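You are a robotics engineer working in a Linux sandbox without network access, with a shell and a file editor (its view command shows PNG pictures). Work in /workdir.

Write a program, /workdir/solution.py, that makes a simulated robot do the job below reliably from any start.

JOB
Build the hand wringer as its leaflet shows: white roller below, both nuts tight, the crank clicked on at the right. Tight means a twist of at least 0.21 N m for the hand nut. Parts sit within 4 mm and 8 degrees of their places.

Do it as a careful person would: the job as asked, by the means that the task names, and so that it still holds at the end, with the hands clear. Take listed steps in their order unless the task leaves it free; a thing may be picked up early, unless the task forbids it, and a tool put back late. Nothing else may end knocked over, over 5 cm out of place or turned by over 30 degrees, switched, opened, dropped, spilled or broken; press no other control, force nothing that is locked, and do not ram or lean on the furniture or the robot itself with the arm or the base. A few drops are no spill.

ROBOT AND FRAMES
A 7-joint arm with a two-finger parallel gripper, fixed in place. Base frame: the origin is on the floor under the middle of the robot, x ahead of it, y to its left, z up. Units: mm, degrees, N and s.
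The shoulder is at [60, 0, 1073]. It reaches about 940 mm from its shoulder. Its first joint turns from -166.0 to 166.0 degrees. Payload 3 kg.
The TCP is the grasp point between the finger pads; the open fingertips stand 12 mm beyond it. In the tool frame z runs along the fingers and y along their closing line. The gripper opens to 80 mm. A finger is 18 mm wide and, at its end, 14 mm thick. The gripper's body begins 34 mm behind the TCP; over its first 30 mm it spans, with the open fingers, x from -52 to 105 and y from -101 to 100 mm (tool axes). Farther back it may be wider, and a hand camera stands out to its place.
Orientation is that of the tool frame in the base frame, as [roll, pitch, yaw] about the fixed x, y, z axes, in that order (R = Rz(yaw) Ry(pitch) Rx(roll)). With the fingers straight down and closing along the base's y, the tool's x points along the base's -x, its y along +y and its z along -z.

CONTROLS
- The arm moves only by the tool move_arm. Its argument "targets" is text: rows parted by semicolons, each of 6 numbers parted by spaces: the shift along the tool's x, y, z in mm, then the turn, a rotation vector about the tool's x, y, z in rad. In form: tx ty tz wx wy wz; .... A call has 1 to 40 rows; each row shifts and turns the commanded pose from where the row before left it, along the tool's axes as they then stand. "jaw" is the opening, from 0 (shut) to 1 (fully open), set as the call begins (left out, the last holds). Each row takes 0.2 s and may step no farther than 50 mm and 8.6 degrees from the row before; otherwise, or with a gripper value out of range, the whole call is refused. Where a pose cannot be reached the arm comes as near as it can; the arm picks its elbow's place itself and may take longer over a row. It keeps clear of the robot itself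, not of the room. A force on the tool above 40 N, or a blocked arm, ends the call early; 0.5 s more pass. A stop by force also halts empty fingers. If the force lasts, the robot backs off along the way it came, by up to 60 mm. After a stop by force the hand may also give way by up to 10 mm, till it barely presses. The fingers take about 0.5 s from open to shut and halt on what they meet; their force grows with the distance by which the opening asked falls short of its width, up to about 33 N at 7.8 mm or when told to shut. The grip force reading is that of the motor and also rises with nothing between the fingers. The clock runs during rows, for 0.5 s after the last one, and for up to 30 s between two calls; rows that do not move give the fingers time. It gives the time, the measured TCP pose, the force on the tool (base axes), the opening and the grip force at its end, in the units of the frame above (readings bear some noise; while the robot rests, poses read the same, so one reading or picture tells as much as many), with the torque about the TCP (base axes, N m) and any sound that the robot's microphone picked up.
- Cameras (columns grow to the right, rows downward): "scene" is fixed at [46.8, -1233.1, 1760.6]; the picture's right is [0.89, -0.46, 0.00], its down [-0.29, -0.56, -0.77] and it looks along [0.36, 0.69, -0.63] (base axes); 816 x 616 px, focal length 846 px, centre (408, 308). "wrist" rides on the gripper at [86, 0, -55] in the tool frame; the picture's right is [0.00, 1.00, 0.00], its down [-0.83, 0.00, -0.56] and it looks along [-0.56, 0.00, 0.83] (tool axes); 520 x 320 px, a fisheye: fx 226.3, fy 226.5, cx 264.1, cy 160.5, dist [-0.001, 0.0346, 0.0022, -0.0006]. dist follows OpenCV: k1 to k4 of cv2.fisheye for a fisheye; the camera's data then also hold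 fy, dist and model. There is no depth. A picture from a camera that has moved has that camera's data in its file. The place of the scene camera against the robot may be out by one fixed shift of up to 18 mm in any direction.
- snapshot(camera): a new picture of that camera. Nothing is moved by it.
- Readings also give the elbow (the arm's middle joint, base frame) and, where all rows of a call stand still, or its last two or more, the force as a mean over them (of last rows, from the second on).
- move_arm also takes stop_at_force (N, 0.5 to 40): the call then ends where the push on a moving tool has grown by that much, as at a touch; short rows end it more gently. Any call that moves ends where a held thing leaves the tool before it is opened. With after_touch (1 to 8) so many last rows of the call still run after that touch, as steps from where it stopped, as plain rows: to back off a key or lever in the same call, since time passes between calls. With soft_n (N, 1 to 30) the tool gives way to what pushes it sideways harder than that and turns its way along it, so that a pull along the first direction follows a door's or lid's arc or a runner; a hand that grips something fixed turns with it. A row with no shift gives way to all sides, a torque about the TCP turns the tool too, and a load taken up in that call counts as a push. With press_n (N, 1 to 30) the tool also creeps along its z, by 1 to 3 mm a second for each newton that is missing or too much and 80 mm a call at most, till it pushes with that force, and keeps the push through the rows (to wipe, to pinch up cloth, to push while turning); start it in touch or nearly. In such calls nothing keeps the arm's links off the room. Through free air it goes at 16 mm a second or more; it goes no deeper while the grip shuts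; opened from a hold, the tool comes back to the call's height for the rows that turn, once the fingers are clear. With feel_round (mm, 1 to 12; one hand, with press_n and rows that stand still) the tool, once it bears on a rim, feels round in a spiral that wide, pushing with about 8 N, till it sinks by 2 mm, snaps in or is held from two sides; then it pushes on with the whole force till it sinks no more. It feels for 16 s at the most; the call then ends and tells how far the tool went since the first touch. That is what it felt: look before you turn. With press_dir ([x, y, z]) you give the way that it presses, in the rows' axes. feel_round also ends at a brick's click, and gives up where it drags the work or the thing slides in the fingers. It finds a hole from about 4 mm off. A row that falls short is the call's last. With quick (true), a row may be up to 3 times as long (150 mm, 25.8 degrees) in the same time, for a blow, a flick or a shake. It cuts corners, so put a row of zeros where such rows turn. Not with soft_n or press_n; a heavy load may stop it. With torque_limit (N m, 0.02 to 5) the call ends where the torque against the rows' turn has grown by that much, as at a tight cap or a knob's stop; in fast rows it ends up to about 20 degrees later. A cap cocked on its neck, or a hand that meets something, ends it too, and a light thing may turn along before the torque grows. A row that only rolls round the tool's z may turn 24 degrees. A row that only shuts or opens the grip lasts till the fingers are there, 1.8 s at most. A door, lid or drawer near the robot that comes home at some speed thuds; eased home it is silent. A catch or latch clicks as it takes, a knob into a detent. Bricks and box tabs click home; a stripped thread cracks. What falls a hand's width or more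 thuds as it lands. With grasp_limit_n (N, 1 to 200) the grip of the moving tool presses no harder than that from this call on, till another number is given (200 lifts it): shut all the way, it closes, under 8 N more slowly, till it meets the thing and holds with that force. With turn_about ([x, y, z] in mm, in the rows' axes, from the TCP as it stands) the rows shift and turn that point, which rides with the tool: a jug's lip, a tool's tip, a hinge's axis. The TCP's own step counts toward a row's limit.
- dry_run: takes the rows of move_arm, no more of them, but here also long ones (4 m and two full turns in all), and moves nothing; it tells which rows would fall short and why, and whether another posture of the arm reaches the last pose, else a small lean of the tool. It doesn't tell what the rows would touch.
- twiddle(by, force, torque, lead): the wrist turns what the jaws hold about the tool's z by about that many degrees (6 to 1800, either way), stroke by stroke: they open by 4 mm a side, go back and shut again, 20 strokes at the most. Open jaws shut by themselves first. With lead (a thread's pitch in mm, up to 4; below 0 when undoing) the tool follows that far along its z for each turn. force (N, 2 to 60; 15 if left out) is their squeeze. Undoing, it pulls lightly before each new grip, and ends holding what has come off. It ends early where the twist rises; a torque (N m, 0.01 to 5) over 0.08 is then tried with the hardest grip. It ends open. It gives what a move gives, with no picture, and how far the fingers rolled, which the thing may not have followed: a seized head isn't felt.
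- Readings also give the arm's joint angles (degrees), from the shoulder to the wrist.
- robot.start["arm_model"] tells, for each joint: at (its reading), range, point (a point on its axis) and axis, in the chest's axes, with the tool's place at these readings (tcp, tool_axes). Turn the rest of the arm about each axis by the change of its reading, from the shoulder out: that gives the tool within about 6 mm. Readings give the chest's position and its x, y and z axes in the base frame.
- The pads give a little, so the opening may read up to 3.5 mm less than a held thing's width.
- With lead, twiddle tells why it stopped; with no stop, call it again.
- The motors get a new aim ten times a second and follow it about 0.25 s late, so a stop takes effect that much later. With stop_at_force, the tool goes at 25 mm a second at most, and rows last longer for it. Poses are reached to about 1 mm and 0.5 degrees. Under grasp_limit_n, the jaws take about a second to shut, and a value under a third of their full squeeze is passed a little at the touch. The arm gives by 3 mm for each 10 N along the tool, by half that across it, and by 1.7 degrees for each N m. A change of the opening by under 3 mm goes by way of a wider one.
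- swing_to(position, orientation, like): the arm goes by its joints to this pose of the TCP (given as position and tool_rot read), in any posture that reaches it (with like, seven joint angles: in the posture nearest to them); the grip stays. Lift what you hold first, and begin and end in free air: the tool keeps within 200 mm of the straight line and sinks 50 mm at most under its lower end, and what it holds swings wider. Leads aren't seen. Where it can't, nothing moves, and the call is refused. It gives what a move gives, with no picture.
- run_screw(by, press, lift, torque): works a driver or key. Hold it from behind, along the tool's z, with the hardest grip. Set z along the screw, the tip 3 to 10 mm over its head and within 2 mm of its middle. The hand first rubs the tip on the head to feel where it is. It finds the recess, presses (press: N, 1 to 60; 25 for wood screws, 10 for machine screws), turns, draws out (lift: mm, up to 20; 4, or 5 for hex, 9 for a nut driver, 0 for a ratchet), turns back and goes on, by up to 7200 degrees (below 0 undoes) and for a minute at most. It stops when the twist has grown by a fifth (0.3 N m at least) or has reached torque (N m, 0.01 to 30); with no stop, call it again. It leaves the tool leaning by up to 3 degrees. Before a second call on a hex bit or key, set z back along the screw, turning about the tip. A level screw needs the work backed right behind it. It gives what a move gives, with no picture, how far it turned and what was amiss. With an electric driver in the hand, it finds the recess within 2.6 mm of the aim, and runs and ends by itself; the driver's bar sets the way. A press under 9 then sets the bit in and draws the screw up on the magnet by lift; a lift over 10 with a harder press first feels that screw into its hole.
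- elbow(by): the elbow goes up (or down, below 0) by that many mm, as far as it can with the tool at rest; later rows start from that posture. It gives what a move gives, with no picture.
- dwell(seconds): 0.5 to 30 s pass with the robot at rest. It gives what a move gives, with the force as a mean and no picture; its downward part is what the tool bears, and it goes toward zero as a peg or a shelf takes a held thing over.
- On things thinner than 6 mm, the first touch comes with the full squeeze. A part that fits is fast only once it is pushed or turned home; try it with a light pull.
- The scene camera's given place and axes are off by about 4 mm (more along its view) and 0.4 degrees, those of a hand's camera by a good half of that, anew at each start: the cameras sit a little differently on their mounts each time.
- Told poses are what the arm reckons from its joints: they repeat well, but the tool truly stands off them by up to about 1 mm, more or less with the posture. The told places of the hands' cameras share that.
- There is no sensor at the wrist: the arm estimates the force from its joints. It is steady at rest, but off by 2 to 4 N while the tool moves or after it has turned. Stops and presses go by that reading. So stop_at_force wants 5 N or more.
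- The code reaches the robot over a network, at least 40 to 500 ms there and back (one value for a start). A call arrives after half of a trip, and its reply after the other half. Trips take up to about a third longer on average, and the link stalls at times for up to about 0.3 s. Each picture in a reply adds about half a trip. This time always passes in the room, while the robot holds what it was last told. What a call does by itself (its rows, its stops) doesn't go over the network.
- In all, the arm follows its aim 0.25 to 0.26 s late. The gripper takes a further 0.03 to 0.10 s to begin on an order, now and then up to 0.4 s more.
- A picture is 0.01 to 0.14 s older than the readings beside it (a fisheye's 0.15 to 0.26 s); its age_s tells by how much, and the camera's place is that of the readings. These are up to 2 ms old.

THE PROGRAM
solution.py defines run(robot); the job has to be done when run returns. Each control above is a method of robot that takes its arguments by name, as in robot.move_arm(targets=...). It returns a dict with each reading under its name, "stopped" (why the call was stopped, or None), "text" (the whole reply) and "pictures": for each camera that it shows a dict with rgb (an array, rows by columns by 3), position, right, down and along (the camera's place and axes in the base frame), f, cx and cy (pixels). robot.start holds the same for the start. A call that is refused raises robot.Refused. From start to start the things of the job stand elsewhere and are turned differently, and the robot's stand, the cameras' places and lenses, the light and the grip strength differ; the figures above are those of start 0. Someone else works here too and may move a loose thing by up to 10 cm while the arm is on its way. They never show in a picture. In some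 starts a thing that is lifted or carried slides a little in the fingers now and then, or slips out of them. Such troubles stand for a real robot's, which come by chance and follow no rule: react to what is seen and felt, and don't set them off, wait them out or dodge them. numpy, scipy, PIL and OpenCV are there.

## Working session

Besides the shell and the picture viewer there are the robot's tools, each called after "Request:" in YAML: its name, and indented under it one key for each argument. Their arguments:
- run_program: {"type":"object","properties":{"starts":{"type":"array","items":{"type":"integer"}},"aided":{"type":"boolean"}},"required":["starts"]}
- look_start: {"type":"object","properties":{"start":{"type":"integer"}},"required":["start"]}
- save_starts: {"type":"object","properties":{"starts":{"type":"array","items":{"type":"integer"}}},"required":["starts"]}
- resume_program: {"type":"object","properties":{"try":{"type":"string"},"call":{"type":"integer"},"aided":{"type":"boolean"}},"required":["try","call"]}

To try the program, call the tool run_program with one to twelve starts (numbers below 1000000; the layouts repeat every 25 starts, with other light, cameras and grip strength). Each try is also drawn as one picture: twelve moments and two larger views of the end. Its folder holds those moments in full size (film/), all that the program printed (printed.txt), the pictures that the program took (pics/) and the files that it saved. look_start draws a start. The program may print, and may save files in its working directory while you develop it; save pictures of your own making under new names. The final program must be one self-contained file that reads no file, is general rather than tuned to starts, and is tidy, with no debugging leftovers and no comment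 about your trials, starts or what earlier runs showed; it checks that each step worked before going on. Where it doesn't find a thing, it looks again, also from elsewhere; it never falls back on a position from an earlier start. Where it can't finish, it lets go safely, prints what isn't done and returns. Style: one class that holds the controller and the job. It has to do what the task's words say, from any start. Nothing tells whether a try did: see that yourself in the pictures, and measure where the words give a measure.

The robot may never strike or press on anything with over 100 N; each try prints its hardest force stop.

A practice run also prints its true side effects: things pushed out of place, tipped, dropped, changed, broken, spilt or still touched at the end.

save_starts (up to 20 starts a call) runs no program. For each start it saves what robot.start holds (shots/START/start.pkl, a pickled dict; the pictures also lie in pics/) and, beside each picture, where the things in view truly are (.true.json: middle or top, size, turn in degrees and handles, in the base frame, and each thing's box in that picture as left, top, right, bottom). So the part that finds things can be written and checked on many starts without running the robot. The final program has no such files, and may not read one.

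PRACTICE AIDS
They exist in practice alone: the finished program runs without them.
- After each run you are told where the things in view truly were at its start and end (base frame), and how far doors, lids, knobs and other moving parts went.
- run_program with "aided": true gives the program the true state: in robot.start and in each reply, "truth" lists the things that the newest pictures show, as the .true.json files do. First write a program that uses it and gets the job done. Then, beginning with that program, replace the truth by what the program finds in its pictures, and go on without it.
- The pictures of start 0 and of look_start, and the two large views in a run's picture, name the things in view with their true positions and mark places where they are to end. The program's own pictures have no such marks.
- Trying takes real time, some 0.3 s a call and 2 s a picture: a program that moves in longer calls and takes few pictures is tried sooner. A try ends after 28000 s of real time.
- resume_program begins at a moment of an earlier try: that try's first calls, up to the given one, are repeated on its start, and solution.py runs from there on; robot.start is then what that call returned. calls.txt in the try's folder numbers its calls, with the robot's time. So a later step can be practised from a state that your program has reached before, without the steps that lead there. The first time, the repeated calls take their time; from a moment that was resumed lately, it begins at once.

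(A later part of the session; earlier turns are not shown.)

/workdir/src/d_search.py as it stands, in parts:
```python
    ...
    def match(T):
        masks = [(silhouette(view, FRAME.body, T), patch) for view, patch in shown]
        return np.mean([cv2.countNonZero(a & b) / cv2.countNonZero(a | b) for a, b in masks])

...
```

Request:
run_program:
  starts: [100,124,105,29,109,116]
  aided: true

```text
start 100: the program ran to its end; ended at 1967 s after 851 calls; force stops 0; side effects: none; picture: runs/024_start100/film.png
truly, at the start (base frame, mm): drain pan middle [707.0, 151.0, 752.0], turned 74.0 degrees; bearing block middle [491.0, 166.0, 762.0], turned -26.0 degrees; bearing block middle [519.0, 234.0, 762.0], turned 117.0 degrees; bearing block middle [517.0, 290.0, 750.0], turned 178.0 degrees; bearing block middle [387.0, 230.0, 762.0], turned -164.0 degrees; pressure pad middle [524.0, 40.0, 755.0], turned 105.0 degrees; buffer middle [404.0, 165.0, 752.0], turned -48.0 degrees; pressure pad middle [366.0, -43.0, 748.0], turned -13.0 degrees; buffer middle [702.0, 6.0, 752.0], turned -64.0 degrees; drive roller middle [504.0, -193.0, 765.0], turned 0.0 degrees; top roller middle [429.0, -180.0, 765.0], turned 0.0 degrees; top beam middle [621.0, -627.0, 748.0], turned 166.0 degrees; hand nut middle [694.0, -405.0, 750.0], turned 83.0 degrees; hand nut middle [603.0, -461.0, 750.0], turned -177.0 degrees; crank middle [528.0, -447.0, 771.0], turned 76.0 degrees
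truly, at the end (base frame, mm): drain pan middle [633.0, -179.0, 766.0], turned 90.0 degrees; bearing block middle [633.0, -54.0, 807.0], turned 90.0 degrees; bearing block middle [633.0, -305.0, 807.0], turned 90.0 degrees; bearing block middle [632.0, -304.0, 848.0], turned 90.0 degrees; bearing block middle [632.0, -54.0, 848.0], turned 90.0 degrees; pressure pad middle [632.0, -54.0, 881.0], turned 90.0 degrees; buffer middle [633.0, -304.0, 890.0], turned 88.0 degrees; pressure pad middle [633.0, -304.0, 881.0], turned 90.0 degrees; drive roller middle [633.0, -191.0, 820.0], turned 0.0 degrees; top roller middle [632.0, -180.0, 861.0], turned 180.0 degrees; top beam middle [632.0, -180.0, 908.0], turned 90.0 degrees; hand nut middle [612.0, -55.0, 923.0], turned 18.0 degrees; hand nut middle [653.0, -305.0, 923.0], turned -28.0 degrees; crank middle [632.0, -359.0, 793.0], turned 1.0 degrees; wringer frame middle [633.0, -180.0, 835.0], turned -90.0 degrees; wringer board middle [549.0, -180.0, 747.0], turned -90.0 degrees
Trying again: the hand nut slipped out of the fingers.
Trying again: the hand nut slipped out of the fingers.
Trying again: the crank slipped out of the fingers.
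solution.py:1840: UserWarning: Gimbal lock detected. Setting third angle to zero since it is not possible to uniquely determine all angles.
  _D.log.write(' '.join(_f(x) for x in a) + '\n'); _D.log.flush()
Trying again: no crank is to be found.
Trying again: no crank is to be found.
The wringer is built.

start 124: the program ran to its end; ended at 1328 s after 529 calls; force stops 0; side effects: none; picture: runs/024_start124/film.png
truly, at the start (base frame, mm): drain pan middle [381.0, 480.0, 752.0], turned -45.0 degrees; bearing block middle [275.0, 569.0, 762.0], turned -103.0 degrees; bearing block middle [243.0, 324.0, 762.0], turned -127.0 degrees; bearing block middle [373.0, 401.0, 762.0], turned -144.0 degrees; bearing block middle [96.0, 379.0, 762.0], turned 162.0 degrees; pressure pad middle [267.0, 421.0, 755.0], turned -134.0 degrees; buffer middle [204.0, 293.0, 752.0], turned -146.0 degrees; pressure pad middle [150.0, 465.0, 751.0], turned 87.0 degrees; buffer middle [349.0, 310.0, 752.0], turned -25.0 degrees; drive roller middle [493.0, 149.0, 765.0], turned 45.0 degrees; top roller middle [431.0, 105.0, 765.0], turned 45.0 degrees; top beam middle [882.0, -73.0, 748.0], turned 79.0 degrees; hand nut middle [741.0, 146.0, 750.0], turned -20.0 degrees; hand nut middle [764.0, 11.0, 750.0], turned 174.0 degrees; crank middle [689.0, -43.0, 771.0], turned 37.0 degrees; wringer board middle [515.0, 190.0, 747.0], turned -45.0 degrees
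truly, at the end (base frame, mm): drain pan middle [575.0, 249.0, 766.0], turned -45.0 degrees; bearing block middle [663.0, 162.0, 807.0], turned -45.0 degrees; bearing block middle [486.0, 338.0, 807.0], turned -44.0 degrees; bearing block middle [664.0, 162.0, 848.0], turned -45.0 degrees; buffer middle [663.0, 161.0, 890.0], turned 19.0 degrees; pressure pad middle [663.0, 162.0, 881.0], turned -45.0 degrees; drive roller middle [584.0, 241.0, 820.0], turned 45.0 degrees; top roller middle [574.0, 251.0, 861.0], turned -135.0 degrees; top beam middle [575.0, 250.0, 908.0], turned 135.0 degrees; hand nut middle [678.0, 176.0, 923.0], turned 123.0 degrees; crank middle [704.0, 123.0, 793.0], turned 46.0 degrees; wringer frame middle [575.0, 250.0, 835.0], turned -45.0 degrees; wringer board middle [515.0, 190.0, 747.0], turned -45.0 degrees; wringer leaflet middle [697.0, 451.0, 863.0], turned -50.0 degrees; dryer ball middle [1056.0, -162.0, 756.0], turned -131.0 degrees
The wringer is built.

start 105: the program ran to its end; ended at 1953 s after 943 calls; force stops 0; side effects: none; picture: runs/024_start105/film.png
truly, at the start (base frame, mm): drain pan middle [30.0, 609.0, 752.0], turned 0.0 degrees; bearing block middle [-40.0, 366.0, 762.0], turned 86.0 degrees; bearing block middle [-16.0, 547.0, 762.0], turned 27.0 degrees; bearing block middle [37.0, 539.0, 762.0], turned -9.0 degrees; bearing block middle [15.0, 343.0, 762.0], turned 129.0 degrees; pressure pad middle [138.0, 462.0, 755.0], turned 56.0 degrees; buffer middle [15.0, 705.0, 740.0], turned -38.0 degrees; pressure pad middle [-121.0, 365.0, 751.0], turned -46.0 degrees; buffer middle [75.0, 679.0, 740.0], turned 57.0 degrees; drive roller middle [343.0, 454.0, 765.0],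 turned 90.0 degrees; top roller middle [330.0, 379.0, 765.0], turned 90.0 degrees; top beam middle [786.0, 476.0, 748.0], turned 168.0 degrees; hand nut middle [514.0, 587.0, 750.0], turned -24.0 degrees; hand nut middle [633.0, 629.0, 750.0], turned 21.0 degrees; crank middle [553.0, 512.0, 771.0], turned -124.0 degrees; wringer board middle [330.0, 499.0, 747.0], turned 0.0 degrees
truly, at the end (base frame, mm): drain pan middle [331.0, 584.0, 766.0], turned -180.0 degrees; bearing block middle [454.0, 584.0, 848.0], turned 0.0 degrees; bearing block middle [204.0, 583.0, 807.0], turned -180.0 degrees; bearing block middle [204.0, 583.0, 848.0], turned 0.0 degrees; bearing block middle [454.0, 583.0, 807.0], turned 0.0 degrees; pressure pad middle [205.0, 583.0, 881.0], turned 1.0 degrees; buffer middle [455.0, 583.0, 890.0], turned 54.0 degrees; pressure pad middle [455.0, 583.0, 881.0], turned -180.0 degrees; buffer middle [205.0, 583.0, 890.0], turned -138.0 degrees; drive roller middle [341.0, 583.0, 820.0], turned -90.0 degrees; top roller middle [330.0, 583.0, 861.0], turned 90.0 degrees; top beam middle [330.0, 583.0, 908.0], turned 0.0 degrees; hand nut middle [205.0, 563.0, 923.0], turned -69.0 degrees; hand nut middle [455.0, 604.0, 923.0], turned 3.0 degrees; crank middle [509.0, 582.0, 793.0], turned -90.0 degrees; wringer frame middle [330.0, 583.0, 835.0], turned 0.0 degrees
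Trying again: the crank is not seen in its place.
Trying again: no crank is to be found.
Trying again: no crank is to be found.
Trying again: no crank is to be found.
Trying again: no crank is to be found.
Stopped: no crank is to be found. Not done: crank.

start 29: the program ran to its end; ended at 1188 s after 531 calls; force stops 0; side effects: none; picture: runs/024_start29/film.png
truly, at the start (base frame, mm): drain pan middle [490.0, 624.0, 750.0], turned 31.0 degrees; bearing block middle [135.0, 542.0, 742.0], turned 177.0 degrees; bearing block middle [209.0, 409.0, 762.0], turned 99.0 degrees; bearing block middle [344.0, 460.0, 762.0], turned -68.0 degrees; bearing block middle [361.0, 369.0, 762.0], turned -176.0 degrees; pressure pad middle [285.0, 566.0, 755.0], turned 31.0 degrees; buffer middle [285.0, 344.0, 752.0], turned 19.0 degrees; pressure pad middle [183.0, 612.0, 743.0], turned -128.0 degrees; buffer middle [303.0, 491.0, 752.0], turned 38.0 degrees; drive roller middle [528.0, 255.0, 765.0], turned 45.0 degrees; top roller middle [466.0, 211.0, 765.0], turned 45.0 degrees; top beam middle [823.0, 24.0, 749.0], turned 45.0 degrees; hand nut middle [765.0, 150.0, 750.0], turned -76.0 degrees; hand nut middle [839.0, 129.0, 750.0], turned 41.0 degrees; crank middle [714.0, 9.0, 771.0], turned -122.0 degrees; wringer frame middle [611.0, 356.0, 835.0], turned -45.0 degrees
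truly, at the end (base frame, mm): drain pan middle [611.0, 357.0, 766.0], turned -45.0 degrees; bearing block middle [700.0, 268.0, 848.0], turned 135.0 degrees; bearing block middle [699.0, 267.0, 807.0], turned -45.0 degrees; pressure pad middle [700.0, 268.0, 881.0], turned 135.0 degrees; buffer middle [700.0, 268.0, 890.0], turned -138.0 degrees; drive roller middle [619.0, 348.0, 820.0], turned 45.0 degrees; top roller middle [612.0, 355.0, 861.0], turned 45.0 degrees; top beam middle [611.0, 356.0, 908.0], turned -45.0 degrees; hand nut middle [508.0, 430.0, 923.0], turned 130.0 degrees; hand nut middle [714.0, 282.0, 923.0], turned -106.0 degrees; crank middle [738.0, 229.0, 793.0], turned -135.0 degrees; wringer frame middle [611.0, 356.0, 835.0], turned -45.0 degrees; wringer board middle [551.0, 296.0, 747.0], turned -45.0 degrees; wringer leaflet middle [800.0, 490.0, 863.0], turned -43.0 degrees; dryer ball middle [1091.0, -56.0, 756.0], turned -131.0 degrees
Trying again: the bearing block slipped out of the fingers.
Trying again: the white roller slipped out of the fingers.
Trying again: the pressure pad slipped out of the fingers.
The wringer is built.

start 109: the program ran to its end; ended at 1208 s after 614 calls; force stops 0; side effects: none; picture: runs/024_start109/film.png
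truly, at the start (base frame, mm): drain pan middle [763.0, -28.0, 752.0], turned -135.0 degrees; bearing block middle [651.0, 83.0, 762.0], turned 128.0 degrees; bearing block middle [590.0, 31.0, 762.0], turned 142.0 degrees; bearing block middle [750.0, 58.0, 762.0], turned -152.0 degrees; bearing block middle [619.0, 200.0, 762.0], turned -104.0 degrees; pressure pad middle [831.0, 120.0, 750.0], turned 152.0 degrees; buffer middle [454.0, 91.0, 740.0], turned -142.0 degrees; pressure pad middle [869.0, -25.0, 748.0], turned 173.0 degrees; buffer middle [746.0, 166.0, 752.0], turned -161.0 degrees; drive roller middle [432.0, -139.0, 765.0], turned -45.0 degrees; top roller middle [388.0, -77.0, 765.0], turned -45.0 degrees; top beam middle [224.0, -439.0, 749.0], turned -47.0 degrees; hand nut middle [403.0, -349.0, 750.0], turned -155.0 degrees; hand nut middle [358.0, -465.0, 750.0], turned -50.0 degrees; crank middle [276.0, -302.0, 771.0], turned -164.0 degrees; wringer frame middle [533.0, -222.0, 835.0], turned -135.0 degrees
truly, at the end (base frame, mm): drain pan middle [533.0, -222.0, 766.0], turned -135.0 degrees; bearing block middle [444.0, -310.0, 807.0], turned -135.0 degrees; bearing block middle [621.0, -133.0, 807.0], turned 45.0 degrees; bearing block middle [621.0, -133.0, 848.0], turned -135.0 degrees; bearing block middle [444.0, -310.0, 848.0], turned 45.0 degrees; pressure pad middle [621.0, -133.0, 881.0], turned -135.0 degrees; buffer middle [444.0, -311.0, 890.0], turned -112.0 degrees; pressure pad middle [444.0, -311.0, 881.0], turned 45.0 degrees; buffer middle [622.0, -133.0, 890.0], turned -27.0 degrees; drive roller middle [524.0, -229.0, 820.0], turned -45.0 degrees; top roller middle [532.0, -221.0, 861.0], turned -45.0 degrees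; top beam middle [532.0, -221.0, 908.0], turned 45.0 degrees; hand nut middle [606.0, -119.0, 923.0], turned -91.0 degrees; hand nut middle [459.0, -325.0, 923.0], turned 157.0 degrees; crank middle [406.0, -349.0, 793.0], turned -40.0 degrees; wringer frame middle [533.0, -222.0, 835.0], turned -135.0 degrees
The wringer is built.

start 116: the program ran to its end; ended at 1171 s after 499 calls; force stops 0; side effects: none; picture: runs/024_start116/film.png
truly, at the start (base frame, mm): drain pan middle [291.0, 694.0, 752.0], turned -36.0 degrees; bearing block middle [477.0, 636.0, 742.0], turned 53.0 degrees; bearing block middle [361.0, 462.0, 762.0], turned 60.0 degrees; bearing block middle [289.0, 427.0, 762.0], turned -141.0 degrees; bearing block middle [88.0, 561.0, 750.0], turned 117.0 degrees; pressure pad middle [153.0, 508.0, 755.0], turned -143.0 degrees; buffer middle [411.0, 708.0, 740.0], turned 52.0 degrees; pressure pad middle [228.0, 612.0, 755.0], turned 71.0 degrees; buffer middle [235.0, 353.0, 740.0], turned 32.0 degrees; drive roller middle [493.0, 291.0, 765.0], turned 45.0 degrees; top roller middle [431.0, 247.0, 765.0], turned 45.0 degrees; top beam middle [797.0, 6.0, 749.0], turned -112.0 degrees; hand nut middle [715.0, 153.0, 750.0], turned 153.0 degrees; hand nut middle [827.0, 217.0, 750.0], turned -66.0 degrees; crank middle [645.0, 45.0, 771.0], turned 79.0 degrees; wringer frame middle [576.0, 392.0, 835.0], turned -45.0 degrees
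truly, at the end (base frame, mm): drain pan middle [575.0, 391.0, 766.0], turned -45.0 degrees; bearing block middle [664.0, 303.0, 848.0], turned -45.0 degrees; bearing block middle [487.0, 480.0, 807.0], turned -45.0 degrees; bearing block middle [664.0, 303.0, 807.0], turned 135.0 degrees; bearing block middle [487.0, 481.0, 848.0], turned -45.0 degrees; pressure pad middle [664.0, 303.0, 881.0], turned 135.0 degrees; buffer middle [664.0, 303.0, 890.0], turned 20.0 degrees; pressure pad middle [487.0, 480.0, 881.0], turned -45.0 degrees; buffer middle [487.0, 480.0, 890.0], turned 16.0 degrees; drive roller middle [584.0, 383.0, 820.0], turned 45.0 degrees; top roller middle [576.0, 392.0, 861.0], turned 45.0 degrees; top beam middle [576.0, 391.0, 908.0], turned -45.0 degrees; hand nut middle [473.0, 465.0, 923.0], turned 139.0 degrees; hand nut middle [678.0, 318.0, 923.0], turned 9.0 degrees; crank middle [703.0, 264.0, 793.0], turned -137.0 degrees; wringer frame middle [575.0, 392.0, 835.0], turned -45.0 degrees
solution.py:1840: UserWarning: Gimbal lock detected. Setting third angle to zero since it is not possible to uniquely determine all angles.
  _D.log.write(' '.join(_f(x) for x in a) + '\n'); _D.log.flush()
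The wringer is built.
```

```bash
cd /workdir && grep -c pop runs/024_*/log.txt; grep -n "MARK crank" runs/024_start105/log.txt; awk '/MARK crank/{f=1} f' runs/024_start105/log.txt | grep -v swing | cut -c1-210 | head -70
```

```text
runs/024_start100/log.txt:0
runs/024_start105/log.txt:0
runs/024_start109/log.txt:0
runs/024_start116/log.txt:0
runs/024_start124/log.txt:0
runs/024_start29/log.txt:0
931:== MARK crank call 668 cpu 148
== MARK crank call 668 cpu 148
   c669 t1460 move_ jaw=1.00 [125.1 20.9 226.8] F [-2.20 -1.29 -1.80] w 80.00 {'mean force': [-2.05, -1.05, -1.71]} 
   c674 t1468 move_ jaw=0.45 [244.6 -57.4 125.3] F [1.00 -0.30 0.30] w 35.80 {'mean force': [0.84, -0.16, -0.08]} 
   c678 t1476 move_  [207.0 -95.1 80.4] F [0.90 -1.10 0.80] w 35.80  
 #135 kept crank [238.6 -49.0 0.45 -0.01 0.05 -124.4] score 0.32 pics [112, 113]
   last view 0.36 truth off [-0.23 -0.76 -1.04]
plan 64.38 grip [56.0 -0.00 34.0 180.0 0.00 90.0] skew [0.00 0.00 0.00] open 36 direct False change 0.22 0.39
   c680 t1480 move_ stop_at_force=10 [207.0 -95.3 34.8] F [-1.20 0.30 -0.20] w 35.80  
   c681 t1482 move_ jaw=0.00 [207.0 -95.5 34.8] F [-0.30 1.10 1.30] w 18.40 g 20.20 {'mean force': [-0.52, 1.1, 1.25]} 
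   c682 t1484 move_  [206.7 -95.2 79.0] F [0.80 0.20 -1.30] w 18.40  
 #136 held crank [237.6 -47.8 44.5 -2.00 -0.03 -124.5] score 0.25 pics [114]
   slide [-0.14 0.02 0.01 0.05 -2.11 -0.02] [0.25 0.25 0.26 0.18] truth off [0.19 0.40 1.07]
 #137 held crank [282.0 -163.5 39.6 -1.04 -0.20 89.7] score 0.37 pics [115]
   slide [0.17 0.02 0.20 0.01 -0.90 0.00] [0.37 0.37 0.37 0.30] truth off [-0.27 0.35 0.30]
   c688 t1494 move_  [281.6 -107.2 65.3] F [0.80 -0.50 -1.60] w 18.40  
   c689 t1496 move_ stop_at_force=7 [281.3 -107.5 35.0] F [-0.40 1.10 0.40] w 18.40  
   c690 t1498 move_ jaw=0.35 [281.2 -107.5 34.2] F [1.00 0.10 -1.00] w 28.50 {'mean force': [0.39, 0.01, -0.46]} 
   c691 t1499 move_  [283.7 -107.8 79.0] F [0.51 2.70 -1.30] w 28.50  
   c692 t1501 move_ jaw=1.00 [283.7 -107.5 79.3] F [1.70 1.19 0.40] w 80.00 {'mean force': [1.55, 1.27, 0.31]} 
collect crank 1 [0.22 0.06]
 #138 found crank [280.9 -163.7 -0.07 0.00 -0.02 90.4] score 0.22 pics [116]
   c697 t1508 move_ jaw=0.50 [306.7 -135.5 124.8] F [-1.09 1.90 -0.60] w 40.00 {'mean force': [-1.2, 1.68, -0.43]} 
 #139 kept crank [280.8 -164.0 -0.37 0.05 -0.05 90.2] score 0.30 pics [117, 118]
   last view 0.29 truth off [0.18 -0.21 -0.32]
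plan 71.60 grip [-0.00 0.00 16.2 180.0 -50.0 0.00] skew [0.00 0.00 0.00] open 40 direct True change 0.42 0.23
   c701 t1517 move_ stop_at_force=10 [281.3 -164.2 15.9] F [2.20 1.29 0.30] w 40.00  
   c702 t1519 move_ jaw=0.00 [281.3 -164.2 16.1] F [-0.40 0.20 0.60] w 21.10 g 20.30 {'mean force': [0.46, 0.26, 0.71]} 
   c703 t1520 move_  [280.8 -171.5 57.1] F [-0.19 2.20 -0.80] w 21.10  
 #140 held crank [280.9 -170.7 39.7 0.19 -2.66 90.2] score 0.34 pics [119]
   slide [-0.74 -0.02 0.18 0.01 2.51 -0.08] [0.34 0.36 0.34 0.29] truth off [0.09 -0.09 1.03]
   c709 t1532 move_  [197.7 -0.37 77.8] F [0.01 2.70 2.70] w 21.10  
 #141 held crank [180.7 -0.13 76.7 88.6 49.9 88.0] score 0.27 pics [120]
   slide [-0.21 -0.00 0.15 0.03 1.21 -0.08] [0.27 0.27 0.26 0.24] truth off [-0.01 0.50 1.32]
 #142 frame frame [0.26 0.19 -0.02 -0.00 0.00 0.01] score 0.36 L561 pics [120]
   c711 t1535 move_  [189.5 -0.25 77.9] F [0.31 3.20 3.30] w 21.10  
== MARK lined call 711 cpu 155
   c712 t1538 move_ stop_at_force=6 [170.0 0.12 78.0] F [3.60 -0.71 -2.30] w 21.10  
   c713 t1540 move_ press_n=12 feel_round=3 press_dir=[-0.724, 0.001, 0.69] [166.4 -1.47 78.6] F [3.59 -2.11 -0.40] w 21.10 {'stopped': 'stopped in row 7: it sank and bears again, or is held from two sides; the
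   c714 t1541 move_  [166.4 -1.47 78.6] F [-0.71 -2.80 0.30] w 21.10  
   c715 t1543 move_ jaw=0.39 [167.4 -1.67 78.6] F [1.50 -0.50 -1.10] w 31.20 {'mean force': [1.11, -0.95, -1.43]} 
   c716 t1544 move_  [197.9 -22.6 103.6] F [-0.10 0.00 -0.10] w 31.20  
   c717 t1545 move_ jaw=1.00 [198.0 -22.7 103.6] F [1.70 0.69 0.80] w 79.80 {'mean force': [1.3, 0.57, 0.64]} 
 #143 frame frame [-0.39 0.04 -0.05 0.00 0.00 -0.04] score 0.45 L1066 pics [121]
 #144 built crank [152.6 -0.46 77.8 -89.9 86.7 -90.1] score 0.18 pics [121]
  truth crank [179.4 -1.99 50.5] 90 -90.00 [754.0, 832.0]
 #145 frame frame [-0.13 0.10 -0.04 0.00 0.00 -0.04] score 0.45 L1064 pics [121, 122]
 #146 built crank [153.9 -0.72 77.8 -87.6 88.8 -87.7] score 0.16 pics [121, 122]
  truth crank [179.6 -1.96 50.5] 90 -90.00 [754.0, 832.0]
 #147 frame frame [-0.06 0.08 -0.03 0.00 0.00 -0.03] score 0.46 L1064 pics [121, 122, 123]
 #148 built crank [153.9 -0.69 77.8 -87.4 88.8 -87.5] score 0.16 pics [121, 122, 123]
  truth crank [179.6 -1.93 50.6] 90 -90.00 [754.0, 832.0]
TROUBLE the crank is not seen in its place
collect crank 1 []
collect crank 1 []
collect crank 1 []
collect crank 1 []
   POSTURE from [83.5 5.80 6.70 129.7 6.20 67.6 11.9] wanted [95.6 -0.14 0.00 141.4 36.8 42.5 67.2] got [84.5 -0.10 11.0 141.4 37.1 42.5 67.2]
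collect blue roller 0 []
collect white roller 0 []
collect drain pan 0 []
collect buffer 0 []
collect crank 1 [0.13]
collect bearing block 0 []
collect pressure pad 0 []
collect hand nut 0 []
collect top beam 0 []
collect crank 1 []
collect crank 1 [0.07]
collect blue roller 0 []
collect white roller 0 []
```

```bash
cd /workdir && cat src/f_find.py; cat dev/sn.py
```

```text
    def screens(self, near, without=None):
        """The solids that may hide something at this point."""
        things = [(FRAME.body, self.frame)] + [
            (part.kind.body, part.pose) for part in self.parts(without)
            if np.linalg.norm(part.pose[:3, 3] - near) < 70 + part.kind.size[0] / 2]
        return things + ([(self.held.kind.body, self.tool @ self.held.in_hand)] if self.held else [])

    def find_workplace(self):
        """Finds the frame, first roughly, then by its edges, which also tells how the hand camera sits."""
        scene = self.robot.start["pictures"]["scene"]
        views = [make_view(scene, camera_pose(scene))]
        home, shoulder = self.tool, pose(self.arm.points[1])
        for sweep in (0, 40, -40, 80, -80, None):
            frame, match = find_frame(views[-1:])
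            if match > 0.55:
                self.place_frame(shift(z=30) @ frame)
                views.append(self.look_at(self.frame[:3, 3], 430, heading(self.frame[:3, 1]), lean=20))
                frame, match = find_frame(views[-1:])
                if match > 0.7:
                    break
            if sweep is None:
                raise Trouble("the frame is nowhere to be seen")
            target = shoulder @ turn(EZ, sweep - heading(home[:3, 3] - shoulder[:3, 3])) @ inv(shoulder) @ shift(z=100) @ home
            self.swing(target @ turn(EY, 30), postures(self.arm, target @ turn(EY, 30))[0][0])
            views.append(self.look())
        self.place_frame(frame)
        self.place_frame(fit(FRAME.body, self.frame, views[-1:], (10, 10, 10, 0.01, 0.01, 5), (8, 6, 4, 3, 2)))
        LOG("rough frame", frame, match, self.frame)  # DEV
        ahead, views = heading(self.frame[:3, 1]), views[-1:]
        for s, side, lean in ((-1, 75, 0), (-1, -75, 0), (1, -75, 24), (1, 75, 0)):
            views.append(self.look_at(apply(self.frame, (s * POST_X, 0, 150)), 175, ahead + side, lean=lean))
        readings = [calibrate(rough, self.told_mount, views) for rough in (self.frame, find_frame(views)[0])]
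        LOG("calibrations", np.array([reading[0] for reading in readings]))  # DEV
        match, frame, self.mount = max(readings, key=lambda reading: reading[0])
        if match < 0.62:
            raise Trouble("the frame does not look as it should")
        self.place_frame(frame)
        for view in views:
            view.eye = view.tool @ self.mount
        self.wood = balance(views[0], self.board).wood
        LOG("frame", self.frame, "mount", inv(self.told_mount) @ self.mount, sharpness(FRAME, self.frame, views), self.wood)  # DEV
        self.card = find_card(self.frame, [balance(view, self.board) for view in views])
        LOG("card", None if self.card is None else inv(self.frame) @ self.card)  # DEV
        return views[0]

    def place_frame(self, frame):
        away = np.dot(frame[:3, 1], frame[:3, 3] - self.arm.points[1]) > 0
        self.frame = frame if away else frame @ turn(EZ, 180)
        self.board = self.frame @ BOARD_AT

    def missing(self, sort):
        known = self.parts() + ([self.held] if self.held else [])
        return sum(step.kind is sort for step in LEAFLET) - sum(part.kind is sort for part in known)

    def is_loose(self, part):
        return any(part is other for other in self.loose)

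    def collect(self, sort, views, near=None):
        """Adds the parts of a sort that the views show and that are not known yet. Gives the doubtful places."""
        def free(point):
            taken = np.concatenate([moved(part.pose, part.kind.crates) for part in self.parts()] + [self.card_crates()])
            return separation(moved(pose(point), [[crate(-1, 1, -1, 1, -1, 1)]]), taken)[0] > 0

        found, wanted = [], self.missing(sort)
        for place, yaw in likely_places(sort, self.board, views, 6 if sort.long else 20, near) if wanted else ():
            point = apply(self.board, np.r_[place, ground(place) + 8])
            if free(point):
                found.append(recognise(sort, self.board, views, place, yaw, self.screens(point)))
                if not sort.long and sum(part.score > 0.3 for part in found) > wanted:
                    break
        LOG("collect", sort.name, wanted, np.array([part.score for part in found]))  # DEV
        for part in sorted(found, key=lambda part: -part.score):
            if self.missing(sort) and part.score > 0.2 and free(apply(part.pose, sort.spot)):
                doubts = sum(name == sort.name and np.linalg.norm(point - part.pose[:3, 3]) < 15 for name, point in self.mirages)
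                if part.score > 0.2 + 0.04 * doubts:
                    self.loose.append(part)
                    SEEN("found", part, best_views(views, part.pose[:3, 3], (), 2))  # DEV
        return [apply(part.pose, sort.spot) for part in found[:8] if part.score > 0.1 and free(apply(part.pose, sort.spot))]

    def survey(self, views=(), twist_by=0):
        """Looks the whole board over for the loose parts, and then closely at what may be a missing one."""
        views = list(views)
        for x, y, side in ((330, 5, 30), (400, -15, -40), (0, -85, 0), (-300, -95, 40), (-400, -35, -30), (-340, 115, 0)):
            views.append(self.look_at(apply(self.board, (x, y, 10)), 270, heading(self.board[:3, 1]) + side + twist_by, lean=24))
        self.board = fit(BOARD.body, self.board, views, (2, 2, 0.01, 0.01, 0.01, 0.5))
        self.loose = []
        doubtful = [(sort, self.collect(sort, views)) for sort in KINDS]
        for sort, points in doubtful:
            for point in points[:self.missing(sort) + 1]:
                if self.missing(sort):
                    self.look_round(sort, point, 170)

    def refit(self, part, views):
        """A new reading of a lying part, starting from where it was."""
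        spread = (4, 4, 2, 4, 4, 8) if part.tipped else (4, 4, 0.7, 0.3, 0.3, 8)
        screens = self.screens(part.pose[:3, 3], part)
        T = fit(part.kind.body, part.pose, views, spread, (5, 3, 2, 1.5), screens)
        return Record(kind=part.kind, pose=T, tipped=part.tipped, score=rating(part.kind, T, views, screens))

    def read_anew(self, part, views):
        """Takes the better of two readings: the old pose refitted, or a fresh search of the place.
        Tells whether the last view bears it out."""
        on_board, screens = inv(self.board) @ part.pose, self.screens(part.pose[:3, 3], part)
        kept = self.refit(part, views)
        fresh = recognise(part.kind, self.board, views, apply(on_board, part.kind.spot)[:2],
                          heading(on_board[:3, 0]) if part.kind.long else None, screens)
        SEEN("kept", kept, views)  # DEV
        if fresh.score > 1.1 * kept.score:
            fresh.pose = min((fresh.pose @ same for same in part.kind.alike), key=lambda T: gap(T, part.pose)[1])
            SEEN("fresh", fresh, views)  # DEV
            kept = fresh
        vars(part).update(vars(kept))
        LOG("   last view", rating(part.kind, part.pose, views[-1:], screens), "truth off", OFF(part.kind, part.pose, self.frame))  # DEV
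        return part.score > 0.15 and rating(part.kind, part.pose, views[-1:], screens) > 0.12

    def review(self, view, point, but=None):
        """Checks the loose parts round a point against a new view, and looks for those that are no longer there."""
        for part in list(self.loose):
            core = apply(part.pose, part.kind.core)
            shown = in_sight(view, core, self.screens(part.pose[:3, 3], part)).mean()
            if part is but or np.linalg.norm(core - point, axis=1).min() > 120 or shown < (0.4 if part.kind.long else 0.8):
                continue
            now = self.refit(part, [view])
            if now.score < 0.14:
                SEEN("gone", now, [view])  # DEV
                self.forget(part)
                self.collect(part.kind, [view], (part.pose[:3, 3], 160))
                self.mirages.append((part.kind.name, part.pose[:3, 3]))
            elif gap(now.pose, part.pose)[0] > 4:
                SEEN("shifted", now, [view])  # DEV
                part.pose = now.pose

    def forget(self, part):
        self.loose = [other for other in self.loose if other is not part]
        self.hints[part.kind.name] = [(part.pose[:3, 3], 250)]

    def hint(self, sort, point, distance=250):
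        """Notes where to look first for a part of this sort."""
        self.hints.setdefault(sort.name, []).append((point, distance))

    def follow_hint(self, sort):
        while self.missing(sort) and self.hints.get(sort.name):
            point, distance = self.hints[sort.name].pop()
            for doubtful in self.look_round(sort, point, distance)[:2]:
                if self.missing(sort) and distance > 200:
                    self.look_round(sort, doubtful, 170)

    def look_round(self, sort, point, distance):
        """Looks for a part round a point, from a second side too if need be. Gives the doubtful places."""
        point, wanted = np.r_[point[:2], self.board[2, 3]], self.missing(sort)
        if self.width < 78:
            self.move(rest=1, opening=80)
        views = [self.look_at(point, distance + 50 * sort.long, lean=18)]
        self.collect(sort, views, (point, 40))
        if self.missing(sort) < wanted:
            return []
        views.append(self.look_at(point, distance + 50 * sort.long, unlike=heading(-views[0].tool[:3, 0]), lean=12))
        return self.collect(sort, views, (point, distance))

    def lying(self, sort):
        """The loose parts of a sort. If none is known, looks where one should be and then everywhere."""
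        for other in KINDS:
            self.follow_hint(other)
        for twist_by in (-60, 60, None):
            parts = [part for part in self.loose if part.kind is sort]
            if parts:
                return parts
            if twist_by is None:
                raise Trouble(f"no {sort.name} is to be found")
            self.survey(twist_by=twist_by)
import sys; sys.path.insert(0,'/workdir'); sys.path.insert(0,'/workdir/dev')
import solution as S
from solution import *
import pickle, glob, cam as C, warnings; warnings.simplefilter('ignore')
from off import overlay, show
S._D.log=sys.stdout
def seen(run):
    path=glob.glob(f'/workdir/runs/{run}*')[0] if not glob.glob(f'/workdir/runs/{run}') else f'/workdir/runs/{run}'
    D=Record(**pickle.load(open(path+'/seen.pkl','rb'))); D.path=path; D.cache={}
    def view(i):
        if i not in D.cache:
            p=D.pics[i]
            v=make_view(p['pic'],p['tool']@D.mount,p['tool'],p['width']) if p['tool'] is not None else make_view(p['pic'],p.get('eye',camera_pose(p['pic'])))
            if p['tool'] is not None:
                v.wood[1:]=D.wood[1:]; balance(v,D.board).wood[1:]=D.wood[1:]
            else: balance(v,D.board)
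            v.index=i; D.cache[i]=v
        return D.cache[i]
    D.view=view
    return D
def state(run,call):
    path=glob.glob(f'/workdir/runs/{run}*')[0] if not glob.glob(f'/workdir/runs/{run}') else f'/workdir/runs/{run}'
    w=S._D.w=Wringer.__new__(Wringer); vars(w).update(S._U(open(f'{path}/state_{call}.pkl','rb')).load()); return w
def tiles(ims,name,cols=4):
    h=max(i.shape[0] for i in ims); w=max(i.shape[1] for i in ims); rows=-(-len(ims)//cols)
    out=np.zeros((rows*h,min(cols,len(ims))*w,3),np.uint8)
    for k,i in enumerate(ims): out[k//cols*h:k//cols*h+i.shape[0],k%cols*w:k%cols*w+i.shape[1]]=i
    cv2.imwrite(f'/workdir/v/{name}.png',out[...,::-1])
if __name__=='__main__':
    D=seen(sys.argv[1]); ims=[]
    for a in sys.argv[2:]:
        if a[0]=='p': ims.append(D.pics[int(a[1:])]['pic']['rgb']); continue
        what,kind,T,idx=D.seen[int(a)]; k=S._KINDS[kind]
        for i in idx[-2:]: ims.append(overlay(D.view(i),[(k.body,T)],apply(T,k.middle),k.size.max()*1.25+35,300))
    tiles(ims,'sn',4 if ims[0].shape[1]<=320 else 2)
```

```bash
cd /workdir && export OMP_NUM_THREADS=1 OPENBLAS_NUM_THREADS=1; python dev/sn.py 024_start105 144 146 148; cp v/sn.png v/sn1.png; python dev/sn.py 024_start105 p121 p122 p123; grep -h "built crank" runs/02[1-4]_*/log.txt | cut -c1-140; grep -n "c713" runs/024_start105/log.txt
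```

```text
 #121 built crank [152.7 0.12 77.0 -67.0 89.3 -66.8] score 0.29 pics [98]
 #120 built crank [153.8 -0.02 77.6 58.9 89.9 58.5] score 0.32 pics [102]
 #125 built crank [153.6 -1.07 77.7 66.5 89.9 66.2] score 0.27 pics [103]
 #138 built crank [154.0 -1.14 77.4 -30.6 89.8 -30.7] score 0.31 pics [120]
 #140 built crank [153.7 0.89 77.6 77.4 89.4 77.4] score 0.26 pics [122]
 #136 built crank [153.8 -0.99 77.2 103.7 89.9 103.2] score 0.28 pics [117]
 #130 built crank [153.0 0.43 77.5 -87.4 89.3 -87.2] score 0.32 pics [105]
 #119 built crank [155.5 -0.62 76.9 39.7 89.7 39.3] score 0.34 pics [96]
 #128 built crank [153.0 -1.13 77.4 90.4 81.0 90.4] score 0.27 pics [113]
 #122 built crank [159.7 -0.07 77.7 90.1 54.6 90.1] score 0.04 pics [106]
 #124 built crank [163.7 0.52 77.3 89.7 -47.5 90.4] score 0.05 pics [106, 107]
 #126 built crank [163.7 0.36 77.1 89.8 -47.9 90.3] score 0.05 pics [106, 107, 108]
 #144 built crank [154.4 0.56 77.5 -85.2 89.7 -85.2] score 0.31 pics [129]
 #139 built crank [154.3 0.09 76.8 -101.6 89.4 -101.8] score 0.26 pics [118]
 #125 built crank [153.3 1.14 77.1 103.0 89.4 103.3] score 0.25 pics [105]
 #145 built crank [158.7 0.19 77.0 89.5 85.4 89.5] score 0.23 pics [122]
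 #147 built crank [158.7 0.26 77.0 89.8 85.5 89.6] score 0.25 pics [122, 123]
 #149 built crank [158.7 0.30 77.0 89.8 85.6 89.6] score 0.25 pics [122, 123, 124]
 #133 built crank [153.8 0.21 77.4 77.2 89.8 77.5] score 0.35 pics [112]
 #121 built crank [154.0 -0.17 77.4 -90.9 89.2 -90.9] score 0.28 pics [100]
 #125 built crank [154.1 -0.48 77.1 -96.1 88.9 -96.1] score 0.25 pics [103]
 #138 built crank [153.9 -0.10 77.8 -80.3 89.4 -80.5] score 0.27 pics [119]
 #142 built crank [154.1 0.19 76.9 -75.5 89.6 -75.3] score 0.25 pics [205]
 #144 built crank [152.6 -0.46 77.8 -89.9 86.7 -90.1] score 0.18 pics [121]
 #146 built crank [153.9 -0.72 77.8 -87.6 88.8 -87.7] score 0.16 pics [121, 122]
 #148 built crank [153.9 -0.69 77.8 -87.4 88.8 -87.5] score 0.16 pics [121, 122, 123]
 #132 built crank [153.4 0.04 77.2 19.6 89.6 19.6] score 0.28 pics [112]
 #113 built crank [153.2 0.02 77.4 -15.4 89.9 -15.8] score 0.27 pics [95]
 #120 built crank [153.2 0.02 77.4 95.0 89.9 95.1] score 0.29 pics [99]
 #128 built crank [153.8 -0.26 77.3 -91.4 89.8 -91.5] score 0.23 pics [114]
985:   c713 t1540 move_ press_n=12 feel_round=3 press_dir=[-0.724, 0.001, 0.69] [166.4 -1.47 78.6] F [3.59 -2.11 -0.40] w 21.10 {'stopped': 'stopped in row 7: it sank and bears again, or is held from two sides; the commanded pose is now the measured one', 'mean force': [8.59, 1.37, -1.54], 'the tool went since the first touch': [-2.5, -1.2, 0.6], 'heard': 'snap', 'stopped in row 7': 'it sank and bears again, or is held from two sides; the commanded pose is now the measured one'} 
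```

View /workdir/v/sn1.png

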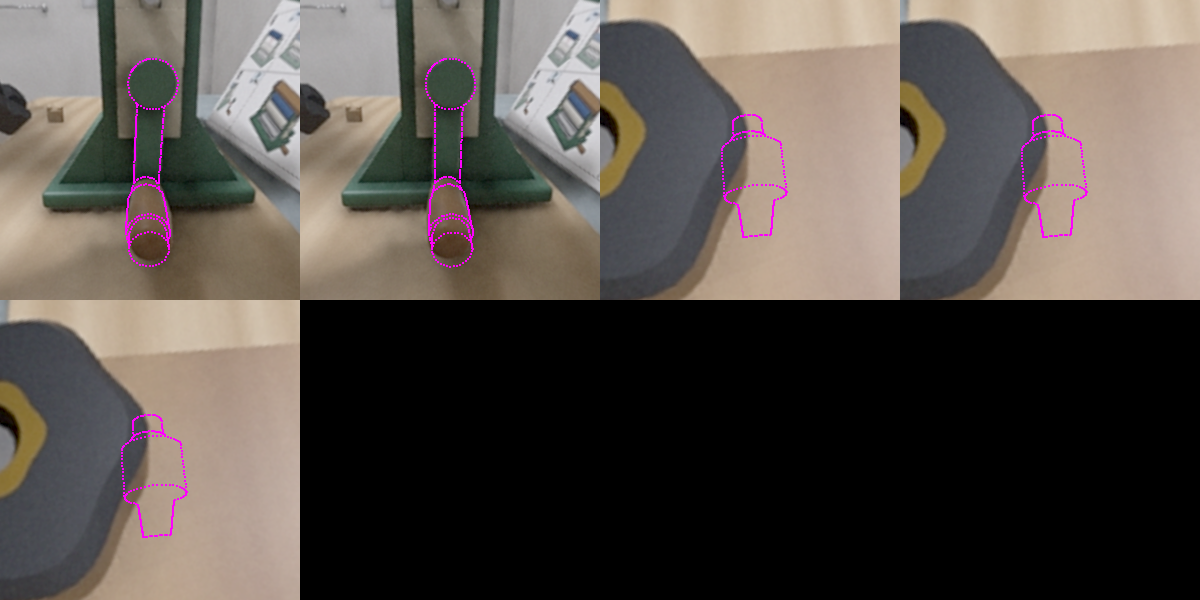

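View /workdir/v/sn.png

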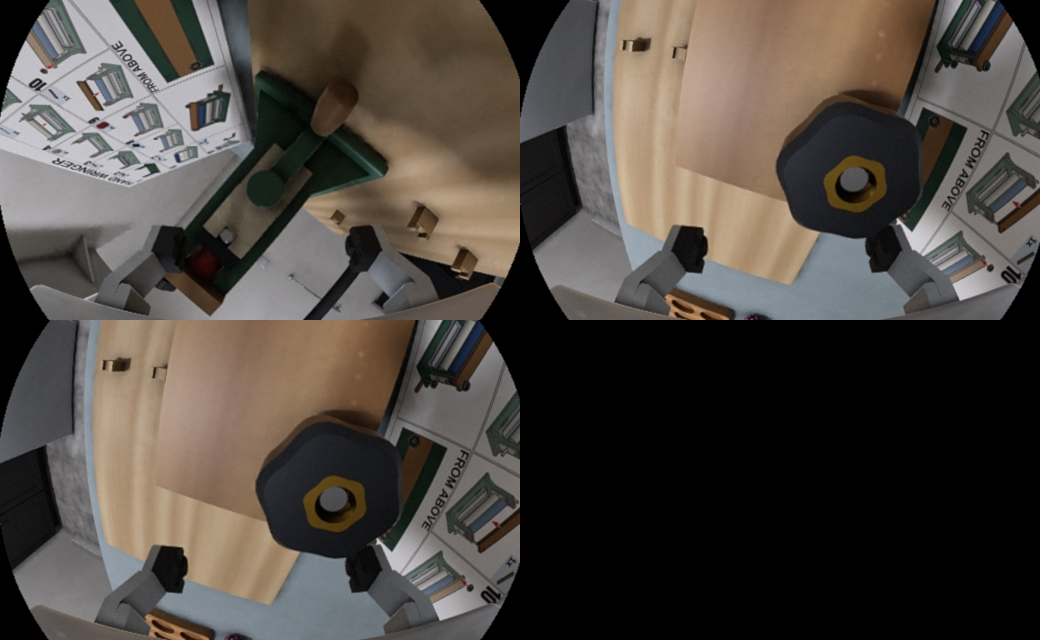

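```bash
cd /workdir && cat > dev/q.py <<'E'
import glob,re,collections,numpy as np
d=collections.defaultdict(list)
for f in sorted(glob.glob('runs/0[12][0-9]_*/log.txt')):
    if int(f[5:8])<17: continue
    for l in open(f):
        m=re.match(r' #\d+ built (.*?) \[.*score (\S+) pics \[(.*)\]',l)
        if m: d[m[1],len(m[3].split(','))].append((float(m[2]),f[5:-8]))
for k in sorted(d):
    s=np.array([x[0] for x in d[k]]); print(k,len(s),np.percentile(s,[0,5,25,50,100]).round(2),sorted(d[k])[:3])
E
python dev/q.py; awk '/MARK crank/{f=1} f' runs/024_start100/log.txt | grep -v "swing\|collect [^c]" | cut -c1-170 | head -70
```

```text
('bearing block', 1) 149 [0.02 0.17 0.25 0.3  0.41] [(0.02, '021_start19'), (0.12, '020_start20'), (0.14, '020_start16')]
('bearing block', 2) 19 [0.03 0.17 0.38 0.41 0.46] [(0.03, '021_start19'), (0.19, '020_start20'), (0.32, '020_start6')]
('bearing block', 3) 1 [0.03 0.03 0.03 0.03 0.03] [(0.03, '021_start19')]
('blue roller', 1) 37 [0.46 0.5  0.58 0.63 0.68] [(0.46, '020_start12'), (0.5, '019_start1'), (0.5, '021_start10')]
('blue roller', 2) 1 [0.3 0.3 0.3 0.3 0.3] [(0.3, '020_start20')]
('buffer', 1) 73 [0.01 0.15 0.34 0.39 0.48] [(0.01, '020_start9'), (0.04, '021_start29'), (0.1, '019_start8')]
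('buffer', 2) 8 [0.03 0.14 0.36 0.4  0.45] [(0.03, '021_start29'), (0.35, '020_start6'), (0.36, '024_start105')]
('buffer', 3) 1 [0.02 0.02 0.02 0.02 0.02] [(0.02, '021_start29')]
('crank', 1) 33 [0.   0.12 0.25 0.27 0.36] [(0.0, '018_start17'), (0.04, '021_start28'), (0.18, '020_start14')]
('crank', 2) 5 [0.   0.01 0.05 0.16 0.25] [(0.0, '018_start17'), (0.05, '021_start28'), (0.16, '024_start105')]
('crank', 3) 3 [0.05 0.06 0.11 0.16 0.25] [(0.05, '021_start28'), (0.16, '024_start105'), (0.25, '023_start105')]
('drain pan', 1) 39 [0.26 0.3  0.34 0.36 0.44] [(0.26, '021_start27'), (0.27, '020_start20'), (0.3, '020_start7')]
('drain pan', 2) 9 [0.3  0.3  0.32 0.37 0.43] [(0.3, '020_start0'), (0.31, '024_start105'), (0.32, '020_start9')]
('hand nut', 1) 213 [0.   0.27 0.31 0.33 0.39] [(0.0, '019_start8'), (0.02, '019_start8'), (0.04, '019_start1')]
('hand nut', 2) 1 [0.01 0.01 0.01 0.01 0.01] [(0.01, '019_start1')]
('hand nut', 3) 1 [0.01 0.01 0.01 0.01 0.01] [(0.01, '019_start1')]
('pressure pad', 1) 75 [0.04 0.16 0.22 0.26 0.43] [(0.04, '021_start29'), (0.05, '021_start18'), (0.13, '020_start5')]
('pressure pad', 2) 21 [0.05 0.07 0.24 0.26 0.3 ] [(0.05, '021_start29'), (0.07, '021_start18'), (0.2, '020_start5')]
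('pressure pad', 3) 2 [0.04 0.04 0.04 0.05 0.06] [(0.04, '021_start29'), (0.06, '021_start18')]
('top beam', 1) 38 [0.45 0.48 0.53 0.58 0.68] [(0.45, '020_start12'), (0.46, '021_start27'), (0.48, '023_start105')]
('top beam', 2) 5 [0.52 0.52 0.52 0.6  0.65] [(0.52, '020_start12'), (0.52, '020_start16'), (0.6, '020_start14')]
('white roller', 1) 37 [0.61 0.68 0.75 0.77 0.84] [(0.61, '021_start28'), (0.67, '020_start5'), (0.68, '024_start29')]
== MARK crank call 554 cpu 163
   c555 t1384 move_ jaw=1.00 [125.1 20.5 226.4] F [0.50 -1.00 -0.40] w 79.90 {'mean force': [-0.95, -0.27, -0.25]} 
   c560 t1391 move_ jaw=0.50 [267.7 -79.1 118.8] F [-2.10 0.30 -0.80] w 40.10 {'mean force': [0.44, 1.82, -0.73]} 
 #127 kept crank [294.5 -111.8 0.15 0.03 -0.01 166.3] score 0.31 pics [111, 112]
   last view 0.22 truth off [-0.51 0.75 -0.25]
plan 47.33 grip [0.00 0.00 16.2 180.0 -40.0 0.00] skew [0.00 0.00 0.00] open 40 direct True change 0.81 0.49
   c563 t1399 move_ stop_at_force=10 [294.5 -111.3 16.6] F [1.30 -0.30 0.80] w 40.10  
   c564 t1401 move_ jaw=0.00 [294.6 -111.6 16.5] F [3.00 -0.61 0.70] w 20.90 g 41.80 {'mean force': [-0.69, -2.39, 0.89]} 
   c565 t1402 move_  [300.8 -113.5 59.6] F [1.00 0.40 -0.90] w 20.90  
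 #128 held crank [299.9 -113.4 42.8 0.20 -1.90 166.3] score 0.32 pics [113]
   slide [0.28 0.02 0.07 -0.00 1.86 0.05] [0.32 0.32 0.30 0.25] truth off [-0.41 0.27 2.02]
TROUBLE the crank slipped out of the fingers
   c569 t1409 move_ jaw=1.00 [279.3 -74.6 89.1] F [1.50 0.30 0.10] w 79.90 {'mean force': [0.03, -1.78, 0.25]} 
collect crank 1 []
collect crank 1 [0.14 0.16 0.09]
collect crank 1 [0.12]
collect crank 1 [0.12 0.09]
collect crank 1 []
collect crank 1 [0.18]
collect crank 1 [0.08]
collect crank 1 [0.15 0.18]
collect crank 1 [0.13]
collect crank 1 [0.13 0.10]
collect crank 1 [0.11]
collect crank 1 [0.10 0.13 0.16]
   POSTURE from [-34.7 6.20 3.70 123.9 11.8 71.5 23.4] wanted [10.4 2.07 -0.11 129.1 10.6 71.1 19.9] got [0.70 1.80 9.70 129.4 10.4 70.7 20.2]
collect crank 1 [0.15 0.21 0.00]
 #129 found crank [270.1 -135.0 11.2 90.0 0.01 -96.5] score 0.21 pics [126, 127]
   c619 t1516 move_ jaw=0.45 [245.1 -134.3 101.4] F [1.10 1.60 1.90] w 35.50 {'mean force': [1.66, -1.31, 1.86]} 
 #130 kept crank [269.0 -134.6 11.1 90.0 -0.00 -94.6] score 0.08 pics [132, 133]
   last view 0.02 truth off [0.69 2.62 -0.23]
 #131 gone crank [266.7 -133.9 11.0 90.0 -0.01 -93.4] score 0.04 pics [133]
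collect crank 1 [0.20]
plan 111.58 grip [56.0 2.23 34.0 90.0 -90.0 0.00] skew [0.00 0.00 0.00] open 36 direct False change 1.13 1.92
   c622 t1522 move_ jaw=1.00 [230.0 -186.4 58.1] F [1.00 -0.70 1.60] w 79.90 {'mean force': [-0.89, -0.86, 1.5]} 
collect crank 1 [0.10]
collect crank 1 [0.13 0.14]
collect crank 1 [0.12 0.13]
collect crank 1 [0.15 0.11]
collect crank 1 [0.08]
collect crank 1 [0.11 0.08 0.15]
   POSTURE from [-30.1 6.20 -0.80 123.8 12.3 71.5 22.9] wanted [10.4 2.08 -0.11 129.1 10.6 71.1 19.9] got [-8.00 2.20 18.3 129.2 10.0 70.8 20.4]
collect crank 1 [0.20 0.20 0.00]
collect crank 1 [0.13 0.12]
collect crank 1 [0.11 0.11]
collect crank 1 [0.08]
collect crank 1 [0.10 0.08 0.16]
collect crank 1 [0.16 0.19 0.00]
collect crank 1 [0.11 0.10]
collect crank 1 [0.10 0.12]
collect crank 1 [0.14]
collect crank 1 [0.13 0.14]
TROUBLE no crank is to be found
   POSTURE from [-32.6 6.20 1.70 123.8 11.9 71.4 23.2] wanted [10.4 2.12 -0.11 129.0 10.6 71.1 19.9] got [1.30 1.90 9.10 129.3 10.4 70.7 20.3]
collect crank 1 [0.18 0.21 0.00]
collect crank 1 [0.12 0.14]
collect crank 1 [0.11 0.07]
collect crank 1 [0.09]
collect crank 1 [0.11 0.11]
collect crank 1 [0.16 0.20]
collect crank 1 [0.10 0.13]
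collect crank 1 [0.11 0.12]
collect crank 1 [0.12]
collect crank 1 [0.11 0.12]
TROUBLE no crank is to be found
   POSTURE from [-34.1 6.10 3.30 123.9 11.7 71.3 23.6] wanted [10.4 2.11 -0.11 129.0 10.6 71.1 19.8] got [1.80 2.20 8.50 129.0 10.4 71.2 20.1]
collect crank 1 [0.19 0.19 0.00]
collect crank 1 [0.11 0.12]
collect crank 1 [0.12 0.12]
collect crank 1 [0.07]
```

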